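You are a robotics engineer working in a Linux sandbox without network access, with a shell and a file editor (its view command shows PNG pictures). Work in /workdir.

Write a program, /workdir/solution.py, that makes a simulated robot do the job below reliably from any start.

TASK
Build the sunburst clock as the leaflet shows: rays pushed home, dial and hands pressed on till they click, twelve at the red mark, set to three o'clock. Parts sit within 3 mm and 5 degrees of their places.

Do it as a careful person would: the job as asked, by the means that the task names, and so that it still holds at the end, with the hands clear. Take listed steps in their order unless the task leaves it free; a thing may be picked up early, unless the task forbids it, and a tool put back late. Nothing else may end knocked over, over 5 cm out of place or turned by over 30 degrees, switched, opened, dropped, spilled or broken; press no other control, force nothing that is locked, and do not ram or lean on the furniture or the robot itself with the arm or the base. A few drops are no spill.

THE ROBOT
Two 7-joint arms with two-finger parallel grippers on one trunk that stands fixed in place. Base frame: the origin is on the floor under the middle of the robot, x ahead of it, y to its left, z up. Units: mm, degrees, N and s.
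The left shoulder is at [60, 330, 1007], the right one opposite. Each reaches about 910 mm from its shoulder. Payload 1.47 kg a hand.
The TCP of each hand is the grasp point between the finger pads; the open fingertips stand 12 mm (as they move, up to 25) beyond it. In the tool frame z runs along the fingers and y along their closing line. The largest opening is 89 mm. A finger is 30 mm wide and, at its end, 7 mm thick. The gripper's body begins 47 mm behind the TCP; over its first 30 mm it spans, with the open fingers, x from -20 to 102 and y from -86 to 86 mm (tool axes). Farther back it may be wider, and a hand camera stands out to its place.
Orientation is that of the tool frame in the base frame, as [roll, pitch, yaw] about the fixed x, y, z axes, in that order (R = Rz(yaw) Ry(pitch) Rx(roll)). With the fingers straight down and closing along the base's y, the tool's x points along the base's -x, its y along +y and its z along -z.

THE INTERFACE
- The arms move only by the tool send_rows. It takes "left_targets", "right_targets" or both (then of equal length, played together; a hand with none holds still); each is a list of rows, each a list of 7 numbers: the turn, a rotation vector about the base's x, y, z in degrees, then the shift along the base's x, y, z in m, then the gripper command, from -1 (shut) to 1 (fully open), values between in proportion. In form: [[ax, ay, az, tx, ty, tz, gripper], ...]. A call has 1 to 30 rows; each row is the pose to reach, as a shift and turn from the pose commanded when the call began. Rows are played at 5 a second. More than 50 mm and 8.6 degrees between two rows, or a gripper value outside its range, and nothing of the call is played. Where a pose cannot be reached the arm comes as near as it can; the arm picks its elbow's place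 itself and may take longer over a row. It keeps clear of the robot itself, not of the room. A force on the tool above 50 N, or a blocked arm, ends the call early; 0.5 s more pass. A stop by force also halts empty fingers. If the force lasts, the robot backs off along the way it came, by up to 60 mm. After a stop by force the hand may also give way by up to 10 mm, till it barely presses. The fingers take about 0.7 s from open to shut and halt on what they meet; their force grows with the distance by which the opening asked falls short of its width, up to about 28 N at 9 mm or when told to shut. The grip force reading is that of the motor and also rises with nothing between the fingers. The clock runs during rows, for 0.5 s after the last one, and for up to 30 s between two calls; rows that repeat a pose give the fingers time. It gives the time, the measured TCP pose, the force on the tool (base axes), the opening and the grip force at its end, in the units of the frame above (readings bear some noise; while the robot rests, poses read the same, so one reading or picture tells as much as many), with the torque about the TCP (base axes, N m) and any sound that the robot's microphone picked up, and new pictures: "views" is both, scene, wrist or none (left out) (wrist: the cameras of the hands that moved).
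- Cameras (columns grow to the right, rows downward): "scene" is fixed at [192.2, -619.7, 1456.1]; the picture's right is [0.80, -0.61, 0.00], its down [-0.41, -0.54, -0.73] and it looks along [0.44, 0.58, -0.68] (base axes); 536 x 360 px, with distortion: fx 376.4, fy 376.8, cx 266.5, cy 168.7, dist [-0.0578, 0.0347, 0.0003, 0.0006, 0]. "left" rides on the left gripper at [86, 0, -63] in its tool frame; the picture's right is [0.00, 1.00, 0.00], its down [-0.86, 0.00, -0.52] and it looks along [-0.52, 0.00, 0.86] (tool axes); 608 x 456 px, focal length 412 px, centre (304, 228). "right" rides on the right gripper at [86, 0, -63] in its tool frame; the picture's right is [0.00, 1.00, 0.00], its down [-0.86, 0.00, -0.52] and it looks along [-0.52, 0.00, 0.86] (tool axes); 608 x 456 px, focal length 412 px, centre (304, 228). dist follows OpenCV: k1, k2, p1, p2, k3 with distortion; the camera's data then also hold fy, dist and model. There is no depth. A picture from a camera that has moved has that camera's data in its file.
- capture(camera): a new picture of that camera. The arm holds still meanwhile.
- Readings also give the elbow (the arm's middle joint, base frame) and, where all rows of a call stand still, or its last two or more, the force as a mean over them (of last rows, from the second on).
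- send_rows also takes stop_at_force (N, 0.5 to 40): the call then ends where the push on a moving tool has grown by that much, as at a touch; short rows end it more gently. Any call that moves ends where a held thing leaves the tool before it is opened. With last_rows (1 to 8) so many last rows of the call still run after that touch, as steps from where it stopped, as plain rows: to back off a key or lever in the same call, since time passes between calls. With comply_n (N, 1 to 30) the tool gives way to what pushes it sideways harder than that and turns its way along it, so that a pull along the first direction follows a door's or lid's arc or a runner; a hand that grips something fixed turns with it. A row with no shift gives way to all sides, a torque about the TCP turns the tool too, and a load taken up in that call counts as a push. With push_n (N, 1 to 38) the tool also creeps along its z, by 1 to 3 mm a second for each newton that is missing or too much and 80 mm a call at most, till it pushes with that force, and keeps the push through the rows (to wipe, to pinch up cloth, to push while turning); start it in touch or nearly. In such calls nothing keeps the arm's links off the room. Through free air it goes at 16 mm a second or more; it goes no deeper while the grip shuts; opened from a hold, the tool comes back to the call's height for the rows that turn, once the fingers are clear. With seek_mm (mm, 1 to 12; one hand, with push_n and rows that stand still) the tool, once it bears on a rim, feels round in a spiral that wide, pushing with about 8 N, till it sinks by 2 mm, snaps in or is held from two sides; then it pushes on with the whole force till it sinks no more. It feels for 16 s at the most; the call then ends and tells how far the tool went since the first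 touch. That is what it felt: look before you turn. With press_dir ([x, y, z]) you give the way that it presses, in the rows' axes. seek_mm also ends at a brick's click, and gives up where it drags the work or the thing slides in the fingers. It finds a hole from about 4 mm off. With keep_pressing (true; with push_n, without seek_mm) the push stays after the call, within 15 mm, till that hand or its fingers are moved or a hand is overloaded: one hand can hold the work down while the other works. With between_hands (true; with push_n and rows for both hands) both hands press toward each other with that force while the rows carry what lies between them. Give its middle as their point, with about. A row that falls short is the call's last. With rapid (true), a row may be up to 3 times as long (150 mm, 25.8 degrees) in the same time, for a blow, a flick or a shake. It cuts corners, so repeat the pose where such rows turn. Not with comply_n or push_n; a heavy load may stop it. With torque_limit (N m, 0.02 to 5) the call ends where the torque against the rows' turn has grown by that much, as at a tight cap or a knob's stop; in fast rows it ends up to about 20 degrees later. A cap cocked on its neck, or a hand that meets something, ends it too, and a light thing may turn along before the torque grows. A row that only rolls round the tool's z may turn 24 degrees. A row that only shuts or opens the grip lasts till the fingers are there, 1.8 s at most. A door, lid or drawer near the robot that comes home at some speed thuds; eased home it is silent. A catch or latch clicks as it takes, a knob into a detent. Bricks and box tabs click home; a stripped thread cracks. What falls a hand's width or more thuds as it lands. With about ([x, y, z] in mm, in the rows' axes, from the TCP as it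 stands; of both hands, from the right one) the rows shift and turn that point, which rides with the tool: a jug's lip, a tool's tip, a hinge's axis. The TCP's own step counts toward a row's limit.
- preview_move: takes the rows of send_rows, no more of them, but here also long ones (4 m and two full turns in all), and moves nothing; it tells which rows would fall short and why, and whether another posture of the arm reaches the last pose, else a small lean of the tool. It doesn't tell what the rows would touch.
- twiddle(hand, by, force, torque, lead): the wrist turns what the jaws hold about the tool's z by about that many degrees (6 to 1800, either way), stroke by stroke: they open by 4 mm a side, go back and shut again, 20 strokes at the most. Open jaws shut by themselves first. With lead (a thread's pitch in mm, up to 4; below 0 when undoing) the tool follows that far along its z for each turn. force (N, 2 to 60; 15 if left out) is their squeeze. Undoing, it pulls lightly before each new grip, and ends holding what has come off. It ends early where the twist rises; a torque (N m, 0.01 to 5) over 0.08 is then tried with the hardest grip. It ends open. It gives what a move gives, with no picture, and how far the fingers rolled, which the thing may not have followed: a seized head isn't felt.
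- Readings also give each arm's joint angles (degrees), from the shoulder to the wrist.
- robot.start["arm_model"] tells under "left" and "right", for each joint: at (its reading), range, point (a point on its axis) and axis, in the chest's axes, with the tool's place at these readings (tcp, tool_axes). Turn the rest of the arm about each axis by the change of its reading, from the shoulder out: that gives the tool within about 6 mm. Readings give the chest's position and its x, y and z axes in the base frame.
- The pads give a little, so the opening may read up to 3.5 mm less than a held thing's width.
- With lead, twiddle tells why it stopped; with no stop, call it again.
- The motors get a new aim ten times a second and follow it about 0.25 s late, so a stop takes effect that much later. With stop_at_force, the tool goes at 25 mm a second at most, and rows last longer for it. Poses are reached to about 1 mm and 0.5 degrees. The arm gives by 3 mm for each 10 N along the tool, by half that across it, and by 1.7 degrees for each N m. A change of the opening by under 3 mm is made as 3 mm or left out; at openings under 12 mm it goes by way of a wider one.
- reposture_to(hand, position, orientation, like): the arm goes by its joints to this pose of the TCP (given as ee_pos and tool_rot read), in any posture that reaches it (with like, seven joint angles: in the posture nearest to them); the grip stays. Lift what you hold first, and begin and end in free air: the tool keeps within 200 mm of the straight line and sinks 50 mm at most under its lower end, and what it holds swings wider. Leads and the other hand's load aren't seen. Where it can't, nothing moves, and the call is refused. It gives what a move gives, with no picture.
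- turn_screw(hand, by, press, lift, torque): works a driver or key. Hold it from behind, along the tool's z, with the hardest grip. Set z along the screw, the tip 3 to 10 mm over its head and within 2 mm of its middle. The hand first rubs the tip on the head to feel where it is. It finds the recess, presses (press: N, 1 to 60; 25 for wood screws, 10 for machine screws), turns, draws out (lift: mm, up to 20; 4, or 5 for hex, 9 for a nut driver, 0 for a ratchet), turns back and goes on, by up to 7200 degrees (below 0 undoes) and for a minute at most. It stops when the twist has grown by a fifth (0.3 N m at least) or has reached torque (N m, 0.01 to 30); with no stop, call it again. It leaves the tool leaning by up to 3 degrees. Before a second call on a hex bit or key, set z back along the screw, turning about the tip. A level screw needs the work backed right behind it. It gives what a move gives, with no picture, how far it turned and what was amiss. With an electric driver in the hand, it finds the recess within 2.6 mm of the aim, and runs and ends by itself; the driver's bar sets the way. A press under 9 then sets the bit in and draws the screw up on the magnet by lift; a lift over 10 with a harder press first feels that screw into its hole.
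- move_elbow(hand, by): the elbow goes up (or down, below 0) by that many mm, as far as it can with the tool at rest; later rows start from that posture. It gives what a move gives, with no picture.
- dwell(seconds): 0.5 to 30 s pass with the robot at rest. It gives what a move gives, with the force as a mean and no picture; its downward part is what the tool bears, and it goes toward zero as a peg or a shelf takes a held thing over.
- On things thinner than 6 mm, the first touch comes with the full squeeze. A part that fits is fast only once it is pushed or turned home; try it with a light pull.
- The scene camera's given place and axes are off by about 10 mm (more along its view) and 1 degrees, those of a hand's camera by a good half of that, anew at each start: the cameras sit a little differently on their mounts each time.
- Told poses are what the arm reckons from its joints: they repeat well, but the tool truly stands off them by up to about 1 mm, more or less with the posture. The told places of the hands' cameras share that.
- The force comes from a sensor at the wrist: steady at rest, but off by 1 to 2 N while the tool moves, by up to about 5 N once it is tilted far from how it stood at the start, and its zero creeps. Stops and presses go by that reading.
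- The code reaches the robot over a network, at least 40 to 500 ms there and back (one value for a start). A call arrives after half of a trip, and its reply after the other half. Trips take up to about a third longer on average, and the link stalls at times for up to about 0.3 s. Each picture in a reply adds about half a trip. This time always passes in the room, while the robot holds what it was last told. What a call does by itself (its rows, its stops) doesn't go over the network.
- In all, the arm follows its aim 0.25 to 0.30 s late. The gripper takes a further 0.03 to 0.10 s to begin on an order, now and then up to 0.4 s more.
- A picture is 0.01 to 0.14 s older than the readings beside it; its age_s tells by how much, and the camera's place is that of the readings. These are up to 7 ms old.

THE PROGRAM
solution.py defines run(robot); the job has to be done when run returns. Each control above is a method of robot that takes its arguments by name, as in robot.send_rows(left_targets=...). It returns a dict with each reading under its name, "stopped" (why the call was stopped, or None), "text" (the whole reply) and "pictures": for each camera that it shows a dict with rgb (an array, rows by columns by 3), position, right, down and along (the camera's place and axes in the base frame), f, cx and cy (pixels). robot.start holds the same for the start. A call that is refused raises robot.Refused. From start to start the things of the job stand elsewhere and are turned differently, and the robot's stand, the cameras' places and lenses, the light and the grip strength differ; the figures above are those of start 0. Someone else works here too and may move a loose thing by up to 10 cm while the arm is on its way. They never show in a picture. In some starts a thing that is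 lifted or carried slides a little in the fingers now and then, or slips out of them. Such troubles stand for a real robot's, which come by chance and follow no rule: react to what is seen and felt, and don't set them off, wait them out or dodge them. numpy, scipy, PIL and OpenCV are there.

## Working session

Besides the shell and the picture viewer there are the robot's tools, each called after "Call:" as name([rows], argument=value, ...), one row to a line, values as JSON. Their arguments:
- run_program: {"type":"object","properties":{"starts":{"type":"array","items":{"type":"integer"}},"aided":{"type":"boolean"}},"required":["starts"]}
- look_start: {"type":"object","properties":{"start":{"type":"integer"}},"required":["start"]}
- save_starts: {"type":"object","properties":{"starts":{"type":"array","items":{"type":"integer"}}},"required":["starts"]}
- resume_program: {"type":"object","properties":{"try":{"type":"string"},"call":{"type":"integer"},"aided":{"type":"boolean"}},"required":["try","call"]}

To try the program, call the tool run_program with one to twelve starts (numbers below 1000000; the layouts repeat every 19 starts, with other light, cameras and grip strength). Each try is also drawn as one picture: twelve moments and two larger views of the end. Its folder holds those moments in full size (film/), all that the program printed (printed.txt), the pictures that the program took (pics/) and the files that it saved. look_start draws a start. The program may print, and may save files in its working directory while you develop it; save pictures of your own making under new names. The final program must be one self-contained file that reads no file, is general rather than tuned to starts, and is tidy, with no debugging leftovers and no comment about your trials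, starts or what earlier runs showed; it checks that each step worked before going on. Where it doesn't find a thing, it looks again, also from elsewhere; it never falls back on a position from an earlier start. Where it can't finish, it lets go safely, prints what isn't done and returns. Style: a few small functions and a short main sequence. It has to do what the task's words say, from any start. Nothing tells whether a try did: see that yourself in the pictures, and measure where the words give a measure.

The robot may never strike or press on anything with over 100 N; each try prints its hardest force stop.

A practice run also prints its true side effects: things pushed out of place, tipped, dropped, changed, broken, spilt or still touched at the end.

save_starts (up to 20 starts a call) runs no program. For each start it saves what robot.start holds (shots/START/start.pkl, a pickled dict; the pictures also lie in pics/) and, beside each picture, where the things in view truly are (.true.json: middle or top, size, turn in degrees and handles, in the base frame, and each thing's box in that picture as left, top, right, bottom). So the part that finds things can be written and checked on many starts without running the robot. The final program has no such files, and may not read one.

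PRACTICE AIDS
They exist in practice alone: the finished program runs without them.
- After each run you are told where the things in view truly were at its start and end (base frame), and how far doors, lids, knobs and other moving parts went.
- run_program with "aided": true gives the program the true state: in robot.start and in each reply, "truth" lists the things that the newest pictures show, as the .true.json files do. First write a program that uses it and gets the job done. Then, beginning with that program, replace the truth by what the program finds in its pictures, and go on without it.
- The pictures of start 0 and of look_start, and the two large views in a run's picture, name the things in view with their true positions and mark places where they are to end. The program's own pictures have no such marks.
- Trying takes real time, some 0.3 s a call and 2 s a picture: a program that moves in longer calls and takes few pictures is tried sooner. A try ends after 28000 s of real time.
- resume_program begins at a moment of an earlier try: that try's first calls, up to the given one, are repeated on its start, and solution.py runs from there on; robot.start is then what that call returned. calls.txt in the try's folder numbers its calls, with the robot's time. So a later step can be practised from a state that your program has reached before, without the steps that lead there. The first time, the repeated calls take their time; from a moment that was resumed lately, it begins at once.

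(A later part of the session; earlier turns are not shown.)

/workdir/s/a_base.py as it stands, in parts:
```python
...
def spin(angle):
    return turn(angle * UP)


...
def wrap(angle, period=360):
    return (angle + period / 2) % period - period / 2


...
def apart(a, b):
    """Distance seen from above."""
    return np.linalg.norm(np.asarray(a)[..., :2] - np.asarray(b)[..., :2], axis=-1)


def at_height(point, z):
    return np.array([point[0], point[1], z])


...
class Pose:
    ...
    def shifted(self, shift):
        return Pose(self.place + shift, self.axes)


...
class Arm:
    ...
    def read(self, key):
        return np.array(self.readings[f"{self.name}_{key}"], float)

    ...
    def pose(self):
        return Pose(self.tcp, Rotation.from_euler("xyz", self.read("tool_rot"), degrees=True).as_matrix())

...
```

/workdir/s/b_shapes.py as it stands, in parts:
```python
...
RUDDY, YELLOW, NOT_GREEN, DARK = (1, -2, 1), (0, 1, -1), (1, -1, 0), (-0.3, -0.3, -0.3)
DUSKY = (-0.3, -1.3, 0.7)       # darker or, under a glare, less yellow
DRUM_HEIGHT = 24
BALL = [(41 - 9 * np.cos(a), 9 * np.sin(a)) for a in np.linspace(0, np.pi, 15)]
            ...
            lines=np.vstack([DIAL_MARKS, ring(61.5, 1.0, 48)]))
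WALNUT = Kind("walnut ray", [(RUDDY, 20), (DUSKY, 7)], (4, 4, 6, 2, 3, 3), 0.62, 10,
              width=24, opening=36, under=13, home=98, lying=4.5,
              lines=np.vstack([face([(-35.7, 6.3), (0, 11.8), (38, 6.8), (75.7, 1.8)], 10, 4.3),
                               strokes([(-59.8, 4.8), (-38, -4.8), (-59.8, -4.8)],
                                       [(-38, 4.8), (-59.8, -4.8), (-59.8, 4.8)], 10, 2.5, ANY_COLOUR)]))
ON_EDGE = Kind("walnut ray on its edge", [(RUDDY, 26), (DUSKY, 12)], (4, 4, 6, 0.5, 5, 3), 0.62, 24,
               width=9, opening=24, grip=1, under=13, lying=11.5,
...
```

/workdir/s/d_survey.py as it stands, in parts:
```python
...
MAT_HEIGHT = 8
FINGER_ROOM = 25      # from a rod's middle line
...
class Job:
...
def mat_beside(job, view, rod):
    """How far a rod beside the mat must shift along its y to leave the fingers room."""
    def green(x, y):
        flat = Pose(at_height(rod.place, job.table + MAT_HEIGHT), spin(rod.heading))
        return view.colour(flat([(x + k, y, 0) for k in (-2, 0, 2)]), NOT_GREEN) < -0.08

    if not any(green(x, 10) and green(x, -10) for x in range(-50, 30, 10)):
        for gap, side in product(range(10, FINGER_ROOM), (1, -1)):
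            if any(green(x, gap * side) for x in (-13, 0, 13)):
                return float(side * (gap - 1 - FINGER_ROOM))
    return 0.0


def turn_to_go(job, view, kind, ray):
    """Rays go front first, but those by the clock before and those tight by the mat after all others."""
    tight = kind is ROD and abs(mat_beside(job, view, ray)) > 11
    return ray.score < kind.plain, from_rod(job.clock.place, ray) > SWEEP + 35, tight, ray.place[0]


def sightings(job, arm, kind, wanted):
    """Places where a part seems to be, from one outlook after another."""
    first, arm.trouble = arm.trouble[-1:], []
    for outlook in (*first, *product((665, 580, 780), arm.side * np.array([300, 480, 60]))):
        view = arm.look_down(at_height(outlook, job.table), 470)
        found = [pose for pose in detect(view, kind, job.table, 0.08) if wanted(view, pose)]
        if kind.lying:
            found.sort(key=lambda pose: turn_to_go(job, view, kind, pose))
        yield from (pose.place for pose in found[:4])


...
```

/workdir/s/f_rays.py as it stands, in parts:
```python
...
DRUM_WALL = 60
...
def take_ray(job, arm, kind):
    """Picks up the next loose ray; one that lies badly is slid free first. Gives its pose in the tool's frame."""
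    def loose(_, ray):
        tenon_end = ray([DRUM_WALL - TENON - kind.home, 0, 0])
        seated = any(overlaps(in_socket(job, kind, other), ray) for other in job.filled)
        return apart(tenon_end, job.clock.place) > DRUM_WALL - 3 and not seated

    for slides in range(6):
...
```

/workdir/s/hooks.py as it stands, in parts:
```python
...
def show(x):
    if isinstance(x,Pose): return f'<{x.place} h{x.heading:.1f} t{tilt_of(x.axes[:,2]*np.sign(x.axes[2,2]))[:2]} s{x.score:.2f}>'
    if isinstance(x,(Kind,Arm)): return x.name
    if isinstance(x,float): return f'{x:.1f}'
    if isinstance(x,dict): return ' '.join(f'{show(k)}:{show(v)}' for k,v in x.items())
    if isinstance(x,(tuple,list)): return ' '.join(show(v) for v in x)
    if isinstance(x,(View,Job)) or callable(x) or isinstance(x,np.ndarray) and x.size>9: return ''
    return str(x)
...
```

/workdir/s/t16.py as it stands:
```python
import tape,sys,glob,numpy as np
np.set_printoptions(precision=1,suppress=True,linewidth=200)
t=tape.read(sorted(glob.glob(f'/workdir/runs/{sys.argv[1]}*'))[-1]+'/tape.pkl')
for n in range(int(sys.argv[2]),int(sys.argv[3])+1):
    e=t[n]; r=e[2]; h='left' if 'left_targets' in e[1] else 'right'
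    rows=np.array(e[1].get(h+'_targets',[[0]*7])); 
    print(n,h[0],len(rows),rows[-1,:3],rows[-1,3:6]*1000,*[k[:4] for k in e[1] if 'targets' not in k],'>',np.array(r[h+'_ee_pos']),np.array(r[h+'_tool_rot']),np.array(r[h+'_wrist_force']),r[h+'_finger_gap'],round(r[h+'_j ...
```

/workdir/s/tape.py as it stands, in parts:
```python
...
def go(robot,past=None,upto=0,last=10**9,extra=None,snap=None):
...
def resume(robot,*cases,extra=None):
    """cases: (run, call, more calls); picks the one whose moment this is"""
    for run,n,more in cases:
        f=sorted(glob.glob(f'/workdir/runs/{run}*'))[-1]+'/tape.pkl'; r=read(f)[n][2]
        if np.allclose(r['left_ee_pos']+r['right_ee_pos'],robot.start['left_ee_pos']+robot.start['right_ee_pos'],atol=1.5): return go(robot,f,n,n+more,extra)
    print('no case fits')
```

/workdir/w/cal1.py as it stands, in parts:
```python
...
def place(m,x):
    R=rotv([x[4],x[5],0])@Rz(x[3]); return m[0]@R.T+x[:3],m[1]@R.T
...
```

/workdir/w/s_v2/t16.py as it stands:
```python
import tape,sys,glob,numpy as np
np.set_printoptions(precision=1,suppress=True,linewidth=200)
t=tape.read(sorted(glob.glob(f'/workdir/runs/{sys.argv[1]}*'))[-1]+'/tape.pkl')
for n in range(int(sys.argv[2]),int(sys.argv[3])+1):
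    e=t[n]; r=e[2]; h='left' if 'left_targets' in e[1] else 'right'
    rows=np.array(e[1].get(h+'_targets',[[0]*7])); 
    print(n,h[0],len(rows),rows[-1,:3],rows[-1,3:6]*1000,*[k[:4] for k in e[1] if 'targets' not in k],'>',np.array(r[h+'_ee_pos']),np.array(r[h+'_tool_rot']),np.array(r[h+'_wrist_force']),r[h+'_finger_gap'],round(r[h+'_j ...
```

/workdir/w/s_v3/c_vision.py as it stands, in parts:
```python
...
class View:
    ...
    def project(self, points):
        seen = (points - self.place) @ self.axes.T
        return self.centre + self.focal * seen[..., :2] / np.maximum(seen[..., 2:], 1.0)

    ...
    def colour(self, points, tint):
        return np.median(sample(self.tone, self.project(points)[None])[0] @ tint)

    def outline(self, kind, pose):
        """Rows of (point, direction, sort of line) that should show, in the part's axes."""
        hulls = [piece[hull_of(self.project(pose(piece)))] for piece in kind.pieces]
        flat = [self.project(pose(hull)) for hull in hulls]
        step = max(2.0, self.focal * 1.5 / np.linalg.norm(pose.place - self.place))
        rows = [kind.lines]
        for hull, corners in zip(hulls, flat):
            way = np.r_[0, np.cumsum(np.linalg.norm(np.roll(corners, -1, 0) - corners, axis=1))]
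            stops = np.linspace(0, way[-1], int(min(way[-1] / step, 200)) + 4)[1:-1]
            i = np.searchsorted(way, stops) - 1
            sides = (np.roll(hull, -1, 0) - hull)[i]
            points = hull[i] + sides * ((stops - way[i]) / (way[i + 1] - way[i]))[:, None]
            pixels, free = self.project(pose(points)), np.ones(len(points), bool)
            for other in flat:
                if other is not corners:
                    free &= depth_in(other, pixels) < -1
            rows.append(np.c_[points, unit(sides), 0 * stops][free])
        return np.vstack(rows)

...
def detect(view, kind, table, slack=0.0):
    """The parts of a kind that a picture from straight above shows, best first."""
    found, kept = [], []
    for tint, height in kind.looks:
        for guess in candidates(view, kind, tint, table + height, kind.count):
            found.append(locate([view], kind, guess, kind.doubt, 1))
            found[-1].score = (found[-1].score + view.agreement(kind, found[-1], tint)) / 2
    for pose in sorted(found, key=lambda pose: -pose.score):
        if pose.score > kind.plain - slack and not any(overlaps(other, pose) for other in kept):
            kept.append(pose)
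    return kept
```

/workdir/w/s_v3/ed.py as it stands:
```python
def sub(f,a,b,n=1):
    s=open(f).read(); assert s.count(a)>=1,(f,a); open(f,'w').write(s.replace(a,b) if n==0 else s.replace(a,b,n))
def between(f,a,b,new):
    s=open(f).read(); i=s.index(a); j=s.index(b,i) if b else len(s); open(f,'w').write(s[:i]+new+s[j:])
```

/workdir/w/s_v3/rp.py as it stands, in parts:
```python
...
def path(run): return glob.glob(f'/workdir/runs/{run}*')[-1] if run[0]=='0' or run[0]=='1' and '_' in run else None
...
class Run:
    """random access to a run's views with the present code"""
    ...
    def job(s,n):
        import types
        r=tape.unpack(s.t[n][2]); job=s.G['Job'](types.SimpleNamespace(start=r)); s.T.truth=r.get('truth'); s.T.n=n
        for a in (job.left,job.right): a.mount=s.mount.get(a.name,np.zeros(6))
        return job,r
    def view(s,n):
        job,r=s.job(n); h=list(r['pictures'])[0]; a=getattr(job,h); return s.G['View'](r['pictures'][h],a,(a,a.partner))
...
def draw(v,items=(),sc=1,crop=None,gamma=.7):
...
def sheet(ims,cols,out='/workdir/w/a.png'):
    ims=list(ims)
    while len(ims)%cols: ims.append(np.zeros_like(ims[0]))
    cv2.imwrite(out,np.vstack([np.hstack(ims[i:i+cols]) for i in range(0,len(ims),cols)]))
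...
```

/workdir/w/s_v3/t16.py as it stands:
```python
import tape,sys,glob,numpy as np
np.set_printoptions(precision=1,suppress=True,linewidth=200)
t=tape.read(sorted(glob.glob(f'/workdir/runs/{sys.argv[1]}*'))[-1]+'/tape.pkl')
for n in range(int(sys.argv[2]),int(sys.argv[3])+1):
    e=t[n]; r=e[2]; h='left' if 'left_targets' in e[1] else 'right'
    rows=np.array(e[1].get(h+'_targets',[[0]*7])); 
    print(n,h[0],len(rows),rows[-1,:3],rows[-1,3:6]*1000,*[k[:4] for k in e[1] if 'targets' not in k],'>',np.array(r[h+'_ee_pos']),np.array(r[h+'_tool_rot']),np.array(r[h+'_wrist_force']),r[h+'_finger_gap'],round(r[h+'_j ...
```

```bash
cd /workdir/s; python - <<'E'
from ed import *
sub('b_shapes.py','[(RUDDY, 20), (DUSKY, 7)]','[(RUDDY, 20), (DARK, 7), (None, 7)]')
sub('b_shapes.py','(DUSKY, 12)]','(DARK, 12)]')
sub('b_shapes.py','''DUSKY = (-0.3, -1.3, 0.7)       # darker or, under a glare, less yellow
''','')
sub('c_vision.py','''    def outline(self, kind, pose):''','''    def green(self, pose, x, y):
        """Does a mat show at this place in a pose's frame?"""
        return self.colour(pose([(x + k, y, 0) for k in (-2, 0, 2)]), NOT_GREEN) < -0.08

    def outline(self, kind, pose):''')
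between('d_survey.py','    def green(x, y):','def turn_to_go','''    flat = Pose(at_height(rod.place, job.table + MAT_HEIGHT), spin(rod.heading))
    if not any(view.green(flat, x, 10) and view.green(flat, x, -10) for x in range(-50, 30, 10)):
        for gap, side in product(range(10, FINGER_ROOM), (1, -1)):
            if any(view.green(flat, x, gap * side) for x in (-13, 0, 13)):
                return float(side * (gap - 1 - FINGER_ROOM))
    return 0.0


''')
sub('f_rays.py','''    def loose(_, ray):
''','''    def loose(view, ray):
''')
sub('f_rays.py','''        return apart(tenon_end, job.clock.place) > DRUM_WALL - 3 and not seated
''','''        rail = kind is WALNUT and any(view.green(ray.shifted(4 * UP), 0, y) for y in (-8, 8))
        return apart(tenon_end, job.clock.place) > DRUM_WALL - 3 and not seated and not rail
''')
E
cat > t25.py <<'E'
from rp import *
import re
for run in sys.argv[1:]:
    R=Run(run); G=R.G; globals().update({k:v for k,v in G.items() if k[0]!='_' and k not in('R','G','run','np','sys')})
    ns=[int(m) for m in re.findall(r'(\d+) find walnut',open(R.d+'/log.txt').read())][:7:2]
    if '104' in run: ns+=[497,505]
    good=[];bad=[];lost=0
    for n in [m-k for m in ns for k in (0,2)]:
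        if not R.t[n][2]['pictures']: continue
        v=R.view(n); tr=[p for k,p in map(tpose,R.T.truth) if k is WALNUT]
        for p in detect(v,WALNUT,730,.08):
            rail=any(v.green(p.shifted(4*UP),0,y) for y in (-8,8)); ok=any(apart(p.place,t.place)<10 and abs(wrap(p.heading-t.heading))<8 for t in tr)
            if ok and rail: lost+=1
            if not rail: (good if ok else bad).append(round(p.score,2) if ok else (round(p.score,2),*p.place[:2].round()))
    print(run,len(good),'min',sorted(good)[:3],'lost',lost,'bad',[tuple(map(float,b)) for b in sorted(bad)[::-1][:3]])
E
python t25.py 031_start{95,97,99,101,102,104,108,109} 028_start{8,15} | sed 's/np.float64//g'
```

```text
031_start95 24 min [(0.58), (0.64), (0.67)] lost 0 bad [(0.68, 529.0, -329.0), (0.58, 490.0, -349.0), (0.57, 609.0, -316.0)]
031_start97 25 min [(0.83), (0.83), (0.84)] lost 0 bad [(0.55, 824.0, 225.0)]
031_start99 25 min [(0.63), (0.65), (0.7)] lost 0 bad [(0.71, 710.0, 239.0), (0.7, 800.0, 229.0)]
031_start101 23 min [(0.59), (0.68), (0.84)] lost 0 bad []
031_start102 28 min [(0.58), (0.77), (0.77)] lost 0 bad [(0.8, 757.0, 326.0)]
031_start104 35 min [(0.55), (0.58), (0.61)] lost 0 bad [(0.72, 755.0, 169.0), (0.68, 711.0, 173.0), (0.64, 663.0, 175.0)]
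031_start108 31 min [(0.6), (0.66), (0.67)] lost 0 bad [(0.82, 790.0, 238.0), (0.81, 700.0, 259.0), (0.55, 805.0, 233.0)]
031_start109 22 min [(0.61), (0.81), (0.81)] lost 0 bad [(0.55, 821.0, 230.0)]
028_start8 22 min [(0.74), (0.74), (0.82)] lost 0 bad [(0.56, 770.0, 614.0), (0.54, 824.0, 308.0)]
028_start15 32 min [(0.57), (0.72), (0.73)] lost 1 bad [(0.56, 743.0, 156.0)]
```

```bash
cd /workdir/s; cat > t26.py <<'E'
from rp import *
import re
ims=[]
for run in sys.argv[1:]:
    R=Run(run); G=R.G; globals().update({k:v for k,v in G.items() if k[0]!='_' and k not in('R','G','run','np','sys')})
    ns=[int(m) for m in re.findall(r'(\d+) find walnut',open(R.d+'/log.txt').read())][:7:2]
    for n in [m-k for m in ns for k in (0,2)]:
        if not R.t[n][2]['pictures']: continue
        v=R.view(n); tr=[p for k,p in map(tpose,R.T.truth) if k is WALNUT]
        for p in detect(v,WALNUT,730):
            rail=any(v.green(p.shifted(4*UP),0,y) for y in (-8,8)); ok=any(apart(p.place,t.place)<10 and abs(wrap(p.heading-t.heading))<8 for t in tr)
            if not ok and not rail:
                t=min(tr,key=lambda t:apart(t.place,p.place)); print(run,n,round(v.place[2]),show(p),'px',v.project(p.place),'true',show(t))
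                ims.append(cv2.getRectSubPix(draw(v,[(WALNUT,p)]),(300,200),tuple(map(float,v.project(p.place)))))
sheet(ims,4)
E
python t26.py 031_start{95,99,102,104,108}
```

```text
031_start95 67 1204 <[ 528.5 -328.8  736.3] h92.0 t[-2.1 -0.1] s0.68> px [554.1 299. ] true <[647.4 282.9 752. ] h-100.0 t[0. 0.] s0.00>
031_start99 55 1006 <[710.2 239.5 734.1] h-96.5 t[-0.3  0.4] s0.71> px [336.6  15.8] true <[703.  250.9 752. ] h-97.0 t[0. 0.] s0.00>
031_start99 173 1006 <[800.1 228.6 736.3] h-96.7 t[-0.3  0.4] s0.70> px [337.9  18.7] true <[794.  238.9 752. ] h-97.0 t[0. 0.] s0.00>
031_start102 125 1003 <[756.6 325.9 739.8] h-96.2 t[-1.7  0.4] s0.80> px [338.3   7.1] true <[749.7 334.  752. ] h-95.0 t[0. 0.] s0.00>
031_start104 59 1007 <[755.3 168.7 738.5] h-94.4 t[-1.5  0.2] s0.72> px [327.9   2.8] true <[748.6 178.  752. ] h-94.0 t[0. 0.] s0.00>
031_start104 76 1006 <[710.7 172.8 737.2] h-94.8 t[-1.1  0.2] s0.68> px [369.9   1.8] true <[702.6 182.  752. ] h-94.0 t[0. 0.] s0.00>
031_start104 76 1006 <[662.6 175.4 735.5] h-94.5 t[-0.4  0.1] s0.64> px [366.4  75.9] true <[656.6 185.  752. ] h-94.0 t[0. 0.] s0.00>
031_start104 93 1206 <[577.7 528.8 738. ] h90.3 t[-0.2 -0. ] s0.64> px [ 58.7 198.7] true <[558.7 227.  734. ] h-95.0 t[0. 0.] s0.00>
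031_start108 56 1003 <[700.2 258.8 735.6] h-100.9 t[0.4 0. ] s0.81> px [359.3  12.5] true <[695.8 270.8 752. ] h-103.0 t[0. 0.] s0.00>
031_start108 165 1003 <[790.2 238.5 736.5] h-101.8 t[0.3 0.3] s0.82> px [361.3  16.2] true <[785.8 249.8 752. ] h-103.0 t[0. 0.] s0.00>
```

```bash
cd /workdir/s; python - <<'E'
from ed import *
sub('c_vision.py','''    for tint, height in kind.looks:
''','''    for tint, height in kind.looks:
        handicap = 0 if tint or kind.red else 0.15      # plain edges fit a slim outline by chance
''')
sub('c_vision.py','found[-1], tint)) / 2','found[-1], tint)) / 2 - handicap')
sub('d_survey.py','''        found = [pose for pose in detect(view, kind, job.table, 0.08) if wanted(view, pose)]
''','''        found = [pose for pose in detect(view, kind, job.table, 0.08)
                 if wanted(view, pose) and pose.place[1] * arm.side > -260]
''')
E
grep -n "fetch_ray" ../runs/031_start99/log.txt | tail -11 | head -3; cd ..; cat > solution.py <<'E'
import sys
sys.path.insert(0,'/workdir/s')
import tape
def run(robot):
    if robot.start['clock']<5: tape.go(robot,last=110)
    else: tape.resume(robot,('031_start99',355,150))
E
```

```text
164:287 fetch_ray  left walnut ray 300
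176:304 fetch_ray  left walnut ray 300
205:355 fetch_ray  left walnut ray 240
```

Call:
run_program(starts=[100,111], aided=true)

```text
start 100: the program ran to its end; ended at 246 s after 110 calls; force stops 0; side effects: none; picture: runs/032_start100/film.png
truly, at the start (base frame, mm): clock drum middle [723.0, -159.0, 756.0], turned 117.0 degrees; walnut ray middle [560.0, 228.0, 752.0], turned -99.0 degrees; brass rod middle [541.0, -400.0, 750.0], turned -96.0 degrees; walnut ray middle [605.0, 220.0, 752.0], turned -99.0 degrees; brass rod middle [576.0, -404.0, 750.0], turned -96.0 degrees; walnut ray middle [651.0, 213.0, 752.0], turned -99.0 degrees; brass rod middle [611.0, -408.0, 750.0], turned -96.0 degrees; walnut ray middle [696.0, 205.0, 752.0], turned -99.0 degrees; brass rod middle [645.0, -412.0, 750.0], turned -96.0 degrees; walnut ray middle [742.0, 198.0, 752.0], turned -99.0 degrees; brass rod middle [595.0, -510.0, 737.0], turned 163.0 degrees; walnut ray middle [787.0, 190.0, 752.0], turned -99.0 degrees; brass rod middle [715.0, -420.0, 750.0], turned -96.0 degrees; clock dial middle [830.0, -503.0, 749.0], turned 2.0 degrees; yellow t-shirt middle [725.0, 670.0, 732.0], its own corners (two of the hem, then the upper outer ends) [[520.0, 519.0, 732.0], [520.0, 820.0, 733.0], [826.0, 900.0, 733.0], [826.0, 439.0, 733.0]], the middle of its top edge [905.0, 670.0, 732.0], 100% lying open
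truly, at the end (base frame, mm): clock drum middle [600.0, -56.0, 756.0], turned -160.0 degrees; walnut ray middle [564.0, 44.0, 739.0], turned 109.0 degrees; brass rod middle [541.0, -400.0, 750.0], turned -96.0 degrees; walnut ray middle [605.0, 220.0, 752.0], turned -99.0 degrees; brass rod middle [576.0, -404.0, 750.0], turned -96.0 degrees; walnut ray middle [651.0, 213.0, 752.0], turned -99.0 degrees; brass rod middle [611.0, -408.0, 750.0], turned -96.0 degrees; walnut ray middle [696.0, 205.0, 752.0], turned -99.0 degrees; brass rod middle [645.0, -412.0, 750.0], turned -96.0 degrees; walnut ray middle [742.0, 198.0, 752.0], turned -99.0 degrees; brass rod middle [595.0, -510.0, 737.0], turned 163.0 degrees; walnut ray middle [787.0, 190.0, 752.0], turned -99.0 degrees; brass rod middle [715.0, -420.0, 750.0], turned -96.0 degrees; clock dial middle [830.0, -503.0, 749.0], turned 2.0 degrees; short hour hand middle [637.0, 320.0, 742.0], turned -9.0 degrees; long minute hand middle [754.0, 301.0, 743.0], turned -99.0 degrees
calls 111 cpu 16

start 111: the program ran to its end; ended at 227 s after 110 calls; force stops 0; side effects: none; picture: runs/032_start111/film.png
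truly, at the start (base frame, mm): clock drum middle [728.0, -132.0, 756.0], turned 156.0 degrees; walnut ray middle [560.0, 215.0, 752.0], turned -95.0 degrees; brass rod middle [526.0, -439.0, 750.0], turned -83.0 degrees; walnut ray middle [605.0, 212.0, 752.0], turned -95.0 degrees; brass rod middle [561.0, -435.0, 750.0], turned -83.0 degrees; walnut ray middle [651.0, 208.0, 752.0], turned -95.0 degrees; brass rod middle [596.0, -431.0, 750.0], turned -83.0 degrees; walnut ray middle [697.0, 204.0, 752.0], turned -95.0 degrees; brass rod middle [631.0, -426.0, 750.0], turned -83.0 degrees; walnut ray middle [743.0, 201.0, 752.0], turned -95.0 degrees; brass rod middle [665.0, -422.0, 750.0], turned -83.0 degrees; walnut ray middle [789.0, 197.0, 752.0], turned -95.0 degrees; brass rod middle [700.0, -418.0, 750.0], turned -83.0 degrees; clock dial middle [829.0, -443.0, 753.0], turned -104.0 degrees; short hour hand middle [628.0, 314.0, 742.0], turned -5.0 degrees; long minute hand middle [747.0, 305.0, 743.0], turned -95.0 degrees
truly, at the end (base frame, mm): clock drum middle [600.0, -64.0, 756.0], turned -155.0 degrees; walnut ray middle [557.0, 33.0, 739.0], turned 114.0 degrees; brass rod middle [526.0, -439.0, 750.0], turned -83.0 degrees; brass rod middle [561.0, -435.0, 750.0], turned -83.0 degrees; brass rod middle [596.0, -431.0, 750.0], turned -83.0 degrees; brass rod middle [631.0, -426.0, 750.0], turned -83.0 degrees; brass rod middle [665.0, -422.0, 750.0], turned -83.0 degrees; walnut ray middle [789.0, 197.0, 752.0], turned -95.0 degrees; brass rod middle [700.0, -418.0, 750.0], turned -83.0 degrees; clock dial middle [829.0, -443.0, 753.0], turned -104.0 degrees; rod rest middle [686.0, -426.0, 741.0], turned -83.0 degrees; ray rest middle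 [676.0, 232.0, 739.0], turned -95.0 degrees
calls 111 cpu 16
```

Call:
resume_program(try="031_start99", call=355, aided=true)

```text
start 99: the program ran to its end; ended at 713 s after 0 calls; force stops 0; side effects: none; picture: runs/033_start99/film.png
truly, at the start (base frame, mm): clock drum middle [701.0, -39.0, 756.0], turned 151.0 degrees; walnut ray middle [565.0, 260.0, 752.0], turned -97.0 degrees; brass rod middle [537.0, -395.0, 750.0], turned -88.0 degrees; walnut ray middle [610.0, 254.0, 752.0], turned -97.0 degrees; brass rod middle [572.0, -394.0, 750.0], turned -88.0 degrees; walnut ray middle [656.0, 248.0, 752.0], turned -97.0 degrees; brass rod middle [683.0, -284.0, 737.0], turned 4.0 degrees; walnut ray middle [702.0, 243.0, 752.0], turned -97.0 degrees; brass rod middle [642.0, -392.0, 750.0], turned -88.0 degrees; walnut ray middle [747.0, 237.0, 752.0], turned -97.0 degrees; brass rod middle [841.0, -285.0, 737.0], turned 1.0 degrees; walnut ray middle [793.0, 231.0, 752.0], turned -97.0 degrees; brass rod middle [504.0, -461.0, 737.0], turned 87.0 degrees; clock dial middle [858.0, -468.0, 747.0], turned 54.0 degrees; short hour hand middle [638.0, 356.0, 742.0], turned -7.0 degrees; long minute hand middle [756.0, 340.0, 743.0], turned -97.0 degrees
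truly, at the end (base frame, mm): clock drum middle [600.0, -25.0, 756.0], turned 85.0 degrees; walnut ray middle [707.0, -33.0, 738.0], turned -4.0 degrees; brass rod middle [537.0, -395.0, 750.0], turned -88.0 degrees; walnut ray middle [643.0, -121.0, 740.0], turned -67.0 degrees; brass rod middle [572.0, -394.0, 750.0], turned -88.0 degrees; walnut ray middle [538.0, -110.0, 738.0], turned -126.0 degrees; brass rod middle [683.0, -284.0, 737.0], turned 4.0 degrees; walnut ray middle [494.0, -14.0, 739.0], turned 174.0 degrees; brass rod middle [642.0, -392.0, 750.0], turned -88.0 degrees; walnut ray middle [749.0, 230.0, 757.0], turned -91.0 degrees; brass rod middle [841.0, -285.0, 737.0], turned 1.0 degrees; walnut ray middle [556.0, 72.0, 740.0], turned 114.0 degrees; brass rod middle [504.0, -461.0, 737.0], turned 87.0 degrees; clock dial middle [858.0, -468.0, 747.0], turned 54.0 degrees; short hour hand middle [638.0, 356.0, 742.0], turned -7.0 degrees; long minute hand middle [756.0, 340.0, 743.0], turned -97.0 degrees
calls 7 cpu 1
```

```bash
cd /workdir; grep -h calibrate runs/032_start100/log.txt; d=$(ls -d runs/033*); echo $d; sed -n '/^355 fetch/,$p' $d/log.txt | grep -v " force \|drum\|inspect" | cut -c1-170 | head -40
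```

```text
  17 calibrate right table 730.3 mount [-4.31, -0.29, -2.64, 0.33, -0.06, -0.25]
  28 calibrate left table 730.6 mount [-13.12, 0.85, 21.02, 0.05, -0.09, 0.07]
runs/033_start99
```

```bash
cd /workdir; cat runs/033_start99/log.txt | cut -c1-170; head -12 runs/031_start99/log.txt | cut -c1-150; cd s; python t16.py 031_start99 1 9
```

```text
    4 reposture right [ 609.2   -0.7 1056.5] [ 73  17 -43  96  -8  45  39] > [ 45  13 -10  96 -21  47  47] [0.1 0.1 0.4]
  5 find drum  <[698.7 -36.9 762.6] h-119.3 t[ 0. -0.] s0.97> 
TAPE MISMATCH 7 send_rows ['right_targets'] ['right_targets', 'views']
stopped at 7
calls 7 cpu 1
    4 reposture right [ 609.2   -0.7 1056.5] [ 73  17 -43  96  -8  45  39] > [ 45  13 -10  96 -21  47  47] [0.1 0.1 0.4]
  5 find drum  <[699.  -37.3 758.2] h-119.0 t[-0. -0.] s0.97> err [-0.5 -2.6  4.2] 0.0
    13 see drum <[698.6 -37.7 759.6] h-119.1 t[-0. -0.] s0.98> moved [ 0.6 -0.1  1.4] err [ 0.1 -2.7  5.6] -0.1
    13 see drum <[698.9 -37.9 761.1] h-119.1 t[-0.3 -0.2] s0.98> moved [0.5 0.2 2.9] err [ 0.  -2.4  7.1] -0.1
    13 see drum <[698.7 -37.5 760.4] h-119.1 t[-0.  -0.1] s0.96> moved [ 0.3 -0.2  2.2] err [-0.2 -2.8  6.4] -0.1
    13 see drum <[698.9 -37.5 761.6] h-119.1 t[-0.5 -0.4] s0.97> moved [0.3 0.  3.4] err [-0.2 -2.6  7.6] -0.1
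  13 calibrate right table 730.2 mount [-2.24, 2.16, 6.95, -0.03, 0.04, 0.03]
  16 find drum  <[695.4 -30.2 746.8] h-119.4 t[-0.  0.] s0.97> err [-4.9 -9.2 -7.2] -0.4
    24 see drum <[699.3 -28.7 746.5] h-119.3 t[ 0.1 -0.1] s0.98> moved [-3.3  2.7 -0.3] err [-8.2 -6.5 -7.5] -0.3
    24 see drum <[698.5 -29.  747.5] h-119.2 t[0.1 0.3] s0.97> moved [-2.6  2.1  0.7] err [-7.5 -7.  -6.5] -0.2
    24 see drum <[699.6 -29.1 747.6] h-119.3 t[ 0.2 -0. ] s0.97> moved [-3.   3.1  0.8] err [-8.  -6.  -6.4] -0.3
    24 see drum <[699.2 -29.1 747.8] h-119.3 t[ 0.  -0.2] s0.97> moved [-2.8  2.8  1. ] err [-7.7 -6.4 -6.2] -0.3
1 l 9 [ -0.   0. -60.] [ 239.  -155.3 -131.3] > [590.5 449.5 949.1] [-179.8    0.   120.1] [-0.2  0.1 -0.3] 88.7 112 
2 r 20 [  28.8  -10.9 -135.9] [146.4 152.2   6.7] > [ 565.6  -45.  1053.1] [163.8 -17.7  43.8] [-0.3  0.  -0.1] 88.7 -2 
3 r 6 [ 19.   -6.9 -36.7] [43.6 45.   2.6] > [ 609.2   -0.7 1056.5] [179.8 -31.   -0.1] [ 0.  -0.4 -0.4] 88.7 39 
4 r 1 [0 0 0] [0 0 0] hand posi orie like > [ 609.3   -0.6 1056.9] [179.9 -31.2  -0.2] [ 0.  -0.2  0. ] 88.7 47 
5 r 1 [0. 0. 0.] [0. 0. 0.] view > [ 609.1   -0.5 1056.4] [179.9 -31.2  -0.2] [ 0.  -0.2  0.2] 88.7 47 
6 r 5 [-1.2  6.1 24.8] [ 74.  -44.1 -73.4] > [683.3 -44.9 982.8] [-179.9  -24.7   24.6] [-0.1 -0.5  0.2] 88.7 -1 
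7 r 1 [0. 0. 0.] [0. 0. 0.] view > [683.3 -44.9 982.7] [-179.9  -24.7   24.6] [-0.2 -0.5  0.1] 88.7 -1 
8 r 4 [ 0.  -0.3 -0. ] [-36.9  55.  -99.2] > [646.2  10.4 883.9] [179.9 -25.1  24.6] [0.3 0.1 0.5] 88.7 9 
9 r 1 [0. 0. 0.] [0. 0. 0.] view > [646.3  10.4 883.8] [179.9 -25.1  24.6] [ 0.4 -0.1  0.5] 88.7 9 
```

```bash
cd /workdir; ls; wc -l s/[a-z]_*.py; cat dev_wrapper.txt; cat solution.py; ls runs | tail -5
```

```text
dev_wrapper.txt
pics
runs
s
shots
solution.py
start0
w
  292 s/a_base.py
   97 s/b_shapes.py
  234 s/c_vision.py
  196 s/d_survey.py
  155 s/e_handling.py
  229 s/f_rays.py
  157 s/g_face.py
   47 s/z_main.py
 1407 total
import sys
sys.path.insert(0,'/workdir/s')
import tape
def run(robot):
    tape.go(robot)
import sys
sys.path.insert(0,'/workdir/s')
import tape
def run(robot):
    if robot.start['clock']<5: tape.go(robot,last=110)
    else: tape.resume(robot,('031_start99',355,150))
031_start97
031_start99
032_start100
032_start111
033_start99
```

```bash
cd /workdir/s; cat a_base.py b_shapes.py
```

```text
"""Builds the sunburst clock: walnut rays, brass rods, dial, hour hand, minute hand.

Lengths are in mm, angles in degrees, forces in N, places in the base frame.
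"""
from contextlib import suppress
from dataclasses import dataclass, field, replace
from itertools import chain, product

import cv2
import numpy as np
from scipy import fft, ndimage
from scipy.optimize import least_squares
from scipy.spatial.transform import Rotation


class Setback(Exception):
    """A step did not work; it may be tried again."""


# ---------------------------------------------------------------- geometry

UP = np.array([0.0, 0.0, 1.0])
FLIP = np.diag([1.0, -1.0, -1.0])


def turn(vector):
    return Rotation.from_rotvec(vector, degrees=True).as_matrix()


def turn_vector(axes):
    return Rotation.from_matrix(axes).as_rotvec(degrees=True)


def spin(angle):
    return turn(angle * UP)


def along(heading):
    return spin(heading)[:, 0]


def heading_of(vector):
    return np.degrees(np.arctan2(vector[1], vector[0]))


def wrap(angle, period=360):
    return (angle + period / 2) % period - period / 2


def unit(vectors):
    return vectors / np.maximum(np.linalg.norm(vectors, axis=-1, keepdims=True), 1e-9)


def apart(a, b):
    """Distance seen from above."""
    return np.linalg.norm(np.asarray(a)[..., :2] - np.asarray(b)[..., :2], axis=-1)


def at_height(point, z):
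    return np.array([point[0], point[1], z])


def tilt_of(normal):
    """Rotation vector that takes the vertical to this direction."""
    return unit(np.cross(UP, normal)) * np.degrees(np.arccos(np.clip(normal[2], -1, 1)))


def tool_axes(camera_side, lean=0.0, toward=0.0):
    """Fingers down and leaning toward a heading, with the camera on the given side."""
    return turn(-lean * along(toward + 90)) @ spin(camera_side) @ FLIP


def heading_and_tilt(axes):
    tilt = tilt_of(axes[:, 2])
    return heading_of(turn(-tilt) @ axes[:, 0]), tilt


class Pose:
    def __init__(self, place, axes):
        self.place, self.axes = np.array(place, float), axes
        self.score = 0.0

    @property
    def heading(self):
        return heading_of(self.axes[:, 0])

    def __call__(self, points):
        return self.place + np.asarray(points, float) @ self.axes.T

    def __matmul__(self, other):
        return Pose(self(other.place), self.axes @ other.axes)

    def inverse(self):
        return Pose(-self.place @ self.axes, self.axes.T)

    def local(self, points):
        return (points - self.place) @ self.axes

    def nudged(self, change):
        """Shifted by change[:3] and turned by change[3:], in its own axes."""
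        return Pose(self(change[:3]), self.axes @ turn(change[3:]))

    def shifted(self, shift):
        return Pose(self.place + shift, self.axes)


# ---------------------------------------------------------------- the robot

CAMERA_PLACE = np.array([86.0, 0.0, -63.0])
CAMERA_AXES = Rotation.from_matrix([[0, 1, 0], [-0.8566, 0, -0.5161], [-0.5161, 0, 0.8566]]).as_matrix()
CAMERA_SLANT = 31.0
WIDE_OPEN = 88.8
UPRIGHT_REACH = 715
STILL = (np.zeros(3), np.zeros(3))


def fingertip(gap):
    """How far the fingertips stand beyond the TCP."""
    return np.interp(gap, [0, 24, 50, 70, 89], [24.6, 25.5, 23.0, 19.0, 12.6])


class Arm:
    """One arm with its gripper and camera. Both arms share the dict of readings and the list of sounds."""

    def __init__(self, robot, name, readings, sounds):
        self.robot, self.name, self.readings, self.sounds = robot, name, readings, sounds
        self.side = 1 if name == "left" else -1
        self.shoulder = np.array([60.0, 330.0 * self.side, 1007.0])
        self.partner = None
        self.opening = WIDE_OPEN
        self.source = None      # pose in which it took what it carries
        self.trouble = []       # places where its work was broken off
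        self.mount = np.zeros(6)
        self.wound = self.outward(self.tcp) + self.side * self.joints[6]
        self.track_heading()

    def read(self, key):
        return np.array(self.readings[f"{self.name}_{key}"], float)

    @property
    def tcp(self):
        return self.read("ee_pos")

    @property
    def pose(self):
        return Pose(self.tcp, Rotation.from_euler("xyz", self.read("tool_rot"), degrees=True).as_matrix())

    @property
    def joints(self):
        return self.read("joint angles")

    @property
    def gap(self):
        return float(self.read("finger_gap"))

    def outward(self, point):
        return heading_of(point - self.shoulder)

    def reaches(self, point, fingers):
        """Can the fingers get down to this point on the table, pointing that way?"""
        lean = np.degrees(np.arcsin(fingers @ along(self.outward(point))))
        reach = np.interp(lean, [-45, 0, 20, 30, 40, 50], [470, UPRIGHT_REACH, 795, 825, 850, 868])
        return apart(point, self.shoulder) <= reach

    def least_lean(self, point, heading, lean=0):
        """The most upright axes, leaning toward a heading, with which the fingers reach a point."""
        while lean < 45 and not self.reaches(point, tool_axes(heading, lean, heading)[:, 2]):
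            lean += 5
        return tool_axes(heading, lean, heading)

    def track_heading(self):
        """Keeps the camera's side as an angle that counts whole turns."""
        self.wound += wrap(heading_and_tilt(self.pose.axes @ FLIP)[0] - self.wound)

    def rows(self, steps):
        grip = self.opening / WIDE_OPEN * 2 - 1
        return {f"{self.name}_targets": [[*map(float, rotation), *map(float, shift / 1000), grip]
                                         for rotation, shift in steps]}

    def play(self, steps, **options):
        """Plays (turn, shift) steps. True if they ran to their end."""
        reply = self.robot.send_rows(**self.rows(steps), **options)
        self.readings.update(reply)
        self.sounds.append(str(reply.get("heard")))
        self.track_heading()
        return not reply["stopped"]

    def move(self, goal):
        """Goes straight to a pose, turning the wrist the way round that its joint allows. True if it got there."""
        heading, tilt = heading_and_tilt(goal.axes @ FLIP)
        heading = self.wound + wrap(heading - self.wound)
        twist = heading - self.outward(goal.place)
        if abs(twist) > 182 and abs(heading - self.wound) > 15:
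            heading -= 360 * np.sign(twist)
        for _ in range(3):
            if self.joints[3] < 15:         # the elbow is overstretched
                self.reposture()
            start = self.pose
            shift, swing, leaning = goal.place - start.place, heading - self.wound, tilt_of(-start.axes[:, 2])
            count = int(max(np.linalg.norm(shift) / 35, (abs(swing) + np.linalg.norm(tilt - leaning)) / 8.4)) + 1
            parts = np.arange(1, count + 1)[:20] / count
            ways = [turn(leaning + (tilt - leaning) * t) @ tool_axes(self.wound + swing * t) for t in parts]
            if not self.play([(turn_vector(way @ start.axes.T), shift * t) for way, t in zip(ways, parts)]):
                return False
            missed = np.linalg.norm(start.place + shift * parts[-1] - self.tcp)
            if count <= 20 and missed < 4 or missed > 12:
                return missed < 4 and abs(heading - self.wound) < 4
        return False

    def go(self, goal):
        if not self.move(goal):
            raise Setback(f"the {self.name} hand did not get where it was sent")

    def ease(self, goal, **options):
        """A short move that ends slowly. True if it ran to its end."""
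        shift, rotation = goal.place - self.tcp, turn_vector(goal.axes @ self.pose.axes.T)
        count = min(int(max(np.linalg.norm(shift), np.linalg.norm(rotation)) / 3) + 2, 28)
        parts = [*(1 - np.linspace(1, 0, count + 1)[1:] ** 2), 1]
        return self.play([(rotation * t, shift * t) for t in parts], **options)

    def settle(self, goal):
        """A short move that is corrected until the readings match."""
        for _ in range(3):
            if not self.ease(goal):
                raise Setback(f"the {self.name} hand was stopped")
            if np.linalg.norm(goal.place - self.tcp) < 0.7:
                return

    def feel(self, goal):
        """A short move that ends at a touch. Gives the way that was left."""
        self.ease(goal, stop_at_force=4)
        return np.linalg.norm(goal.place - self.tcp)

    def probe(self, tool, way, offsets):
        """Tries to advance from a pose, shifted by one offset after another. True once nothing is in the way."""
        for offset in offsets:
            self.settle(tool.shifted(offset))
            idle = self.steady_force()
            if self.ease(self.pose.shifted(way), stop_at_force=6) and (idle - self.steady_force()) @ unit(way) < 1.5:
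                return True
            self.ease(self.pose.shifted(-way))
        return False

    def jaws(self, opening):
        self.opening, self.source = opening, None
        self.play([STILL])

    def grip(self, kind):
        self.jaws(0)
        if not -3.5 < self.gap - kind.width < 4:
            raise Setback(f"the fingers missed the {kind.name}")

    def steady_force(self):
        self.play([STILL] * 2)
        return self.read("wrist_force")

    def view(self):
        self.play([STILL], views="wrist")
        return View(self.readings["pictures"][self.name], self, (self, self.partner))

    def reposture(self):
        """Brings the arm into its usual posture, elbow bent and over the arm's line; the tool returns to its pose."""
        outward = self.outward(self.tcp)
        like = [-self.side * outward, 20, 0, max(self.joints[3], 60), 0, 50, self.side * (self.wound - outward)]
        with suppress(self.robot.Refused):
            self.readings.update(self.robot.reposture_to(
                hand=self.name, position=self.tcp.tolist(), orientation=self.read("tool_rot").tolist(),
                like=[float(angle) for angle in like]))

    def rest_shoulder(self):
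        """High over the table, undoes the drift of the shoulder's joints toward their ends."""
        if max(abs(self.joints[[0, 2]])) > 70 and self.tcp[2] > 850:
            self.reposture()

    def look_at(self, point, distance, axes):
        self.move(Pose(point - axes @ (CAMERA_AXES[2] * distance + CAMERA_PLACE), axes))
        self.rest_shoulder()
        return self.view()

    def look_down(self, point, height):
        self.opening = WIDE_OPEN
        return self.look_at(point, height, tool_axes(0, CAMERA_SLANT, 0))

    def rise(self, z):
        if self.tcp[2] < z - 3:
            self.go(Pose(at_height(self.tcp, z), self.pose.axes))

    def park(self):
        place = np.array([590, 450 * self.side, 950])
        if np.linalg.norm(place - self.tcp) > 10:
            self.move(Pose(place, tool_axes(np.clip(self.wound, -120, 120))))
            self.rest_shoulder()

# ---------------------------------------------------------------- the parts

EDGE, TICK, ANY_COLOUR = 0, 1, 2    # an edge of the part's colour, a thin dark line, an edge of any colour


def turned(profile, axis):
    """Surface points of a convex body of revolution, from (position, radius) pairs."""
    angles = np.arange(32) * np.pi / 16
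    points = np.array([(s, r * np.cos(a), r * np.sin(a)) for s, r in profile for a in angles])
    return np.roll(points, axis, 1)


def slab(sections, bevel=0.0, z=0.0):
    """Corners of a convex bar, from (x, half width, half thickness) sections."""
    return np.array([(x, a * (w - i), z + b * (t - j)) for x, w, t in sections
                     for a in (1, -1) for b in (1, -1) for i, j in ((0, bevel), (bevel, 0))], float)


def strokes(starts, ends, count, z=0.0, sort=EDGE):
    """Rows of (point, direction, sort of line) along straight lines."""
    return np.array([(*(a + (b - a) * t), z, *unit(b - a), 0, sort)
                     for a, b in zip(np.array(starts, float), np.array(ends, float))
                     for t in np.linspace(0.12, 0.88, count)])


def polygon(corners, count, z=0.0):
    return strokes(corners, np.roll(corners, -1, 0), count, z)


def face(sections, count, z):
    """The rim of a flat top, from (x, half width) sections."""
    return polygon([*sections, *[(x, -w) for x, w in sections[::-1]]], count, z)


def ring(radius, z, count):
    return np.array([(*(radius * along(a) + z * UP), *along(a + 90), 0) for a in np.arange(count) * 360 / count])


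def ticks(headings, inner, outer, count):
    ways = np.array([along(a)[:2] for a in headings])
    return strokes(ways * inner, ways * outer, count, sort=TICK)


@dataclass(eq=False)
class Kind:
    """A sort of part. Its origin is on the line where it is gripped, its x axis points to its tip or red mark."""
    name: str
    looks: list             # (colour that sets it off from its ground, its rough height over the table there)
    doubt: tuple            # of a first guess at its shift and turn
    plain: float            # the score from which it counts as seen
    count: int = 4          # guesses to follow up in one picture
    pieces: tuple = ()      # convex bodies, seen by their outline
    lines: np.ndarray = field(default_factory=lambda: np.zeros((0, 7)))
    red: float = 0          # radius of its red mark
    width: float = 0        # where it is gripped
    opening: float = 0      # of the jaws that go round it
    grip: float = 0         # height of the gripped point over the origin
    under: float = 0        # how far the fingers may go under the origin
    home: float = 0         # rays: radius of the origin when pushed home; else its height over the drum
    lying: float = 0        # rays: height of the origin when lying on the table
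    sag: float = 0          # rays: tilt when lying on the table


RUDDY, YELLOW, NOT_GREEN, DARK = (1, -2, 1), (0, 1, -1), (1, -1, 0), (-0.3, -0.3, -0.3)
DRUM_HEIGHT = 24
BALL = [(41 - 9 * np.cos(a), 9 * np.sin(a)) for a in np.linspace(0, np.pi, 15)]
DOME = [(0, 7.0), (6, 7.0), (7.5, 6.3), (9, 4.4), (10, 1.5)]
DRUM_MARKS = np.vstack([polygon([(28, 28), (-28, 28), (-28, -28), (28, -28)], 14),
                        polygon([(59, 0), (34, 11), (34, -11)], 7)])
DIAL_MARKS = np.vstack([ticks([30, 60, 120, 150, 210, 240, 300, 330], 42, 59, 6), ticks([90, 180, 270], 52, 59, 3),
                        polygon([(48.5, 0), (59.5, 4), (59.5, -4)], 3)])

DRUM = Kind("drum", [(None, DRUM_HEIGHT)], (4, 4, 4, 0.3, 0.3, 3), 0.75, red=43, width=9.9, opening=36,
            lines=np.vstack([DRUM_MARKS, ring(61.5, -0.5, 48)]))
DIAL = Kind("dial", [(None, 20)], (5, 5, 6, 8, 6, 3), 0.75, red=56, width=21.5, opening=42, grip=6, home=4,
            lines=np.vstack([DIAL_MARKS, ring(61.5, 1.0, 48)]))
WALNUT = Kind("walnut ray", [(RUDDY, 20), (DARK, 7), (None, 7)], (4, 4, 6, 2, 3, 3), 0.62, 10,
              width=24, opening=36, under=13, home=98, lying=4.5,
              lines=np.vstack([face([(-35.7, 6.3), (0, 11.8), (38, 6.8), (75.7, 1.8)], 10, 4.3),
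                               strokes([(-59.8, 4.8), (-38, -4.8), (-59.8, -4.8)],
                                       [(-38, 4.8), (-59.8, -4.8), (-59.8, 4.8)], 10, 2.5, ANY_COLOUR)]))
ON_EDGE = Kind("walnut ray on its edge", [(RUDDY, 26), (DARK, 12)], (4, 4, 6, 0.5, 5, 3), 0.62, 24,
               width=9, opening=24, grip=1, under=13, lying=11.5,
               pieces=[slab([(-35.7, 4.5, 6.3), (0, 4.5, 11.8), (75.7, 4.5, 1.8)]),
                       slab([(-59.8, 2.5, 4.8), (-35.7, 2.5, 4.8)])])
ROD = Kind("brass rod", [(YELLOW, 14)], (4, 4, 6, 2, 4, 3), 0.6, 14,
           width=12.4, opening=20, under=11, home=100, lying=7.0, sag=2.8,
           pieces=[turned(profile, 0) for profile in (
               [(-64, 1.5), (-62, 3), (-40, 3)], [(-40, 5), (-35.5, 5), (-32.5, 2.5)], [(-32.5, 2.5), (33, 2.5)],
               [(-12.5, 2.5), (-9, 6.2), (9, 6.2), (12.5, 2.5)], BALL)])
HOUR = Kind("hour hand", [(NOT_GREEN, 8), (DARK, 0), (DARK, 29)], (3, 3, 2, 2, 2, 4), 0.7,
            width=15.6, opening=32, grip=5, home=14.5,
            pieces=[turned([(0, 7.8), (8, 7.8)], 2), slab([(6, 2.3, 0.6), (23.5, 4.5, 0.6), (39, 0.2, 0.6)], z=4)])
MINUTE = Kind("minute hand", [(NOT_GREEN, 8), (DARK, 0), (DARK, 29)], (3, 3, 2, 2, 2, 4), 0.7,
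              width=14, opening=32, grip=5, home=22.5,
              pieces=[turned(DOME, 2), slab([(6, 2, 0.6), (33, 3.2, 0.6), (56, 0.2, 0.6)], z=4)])
```

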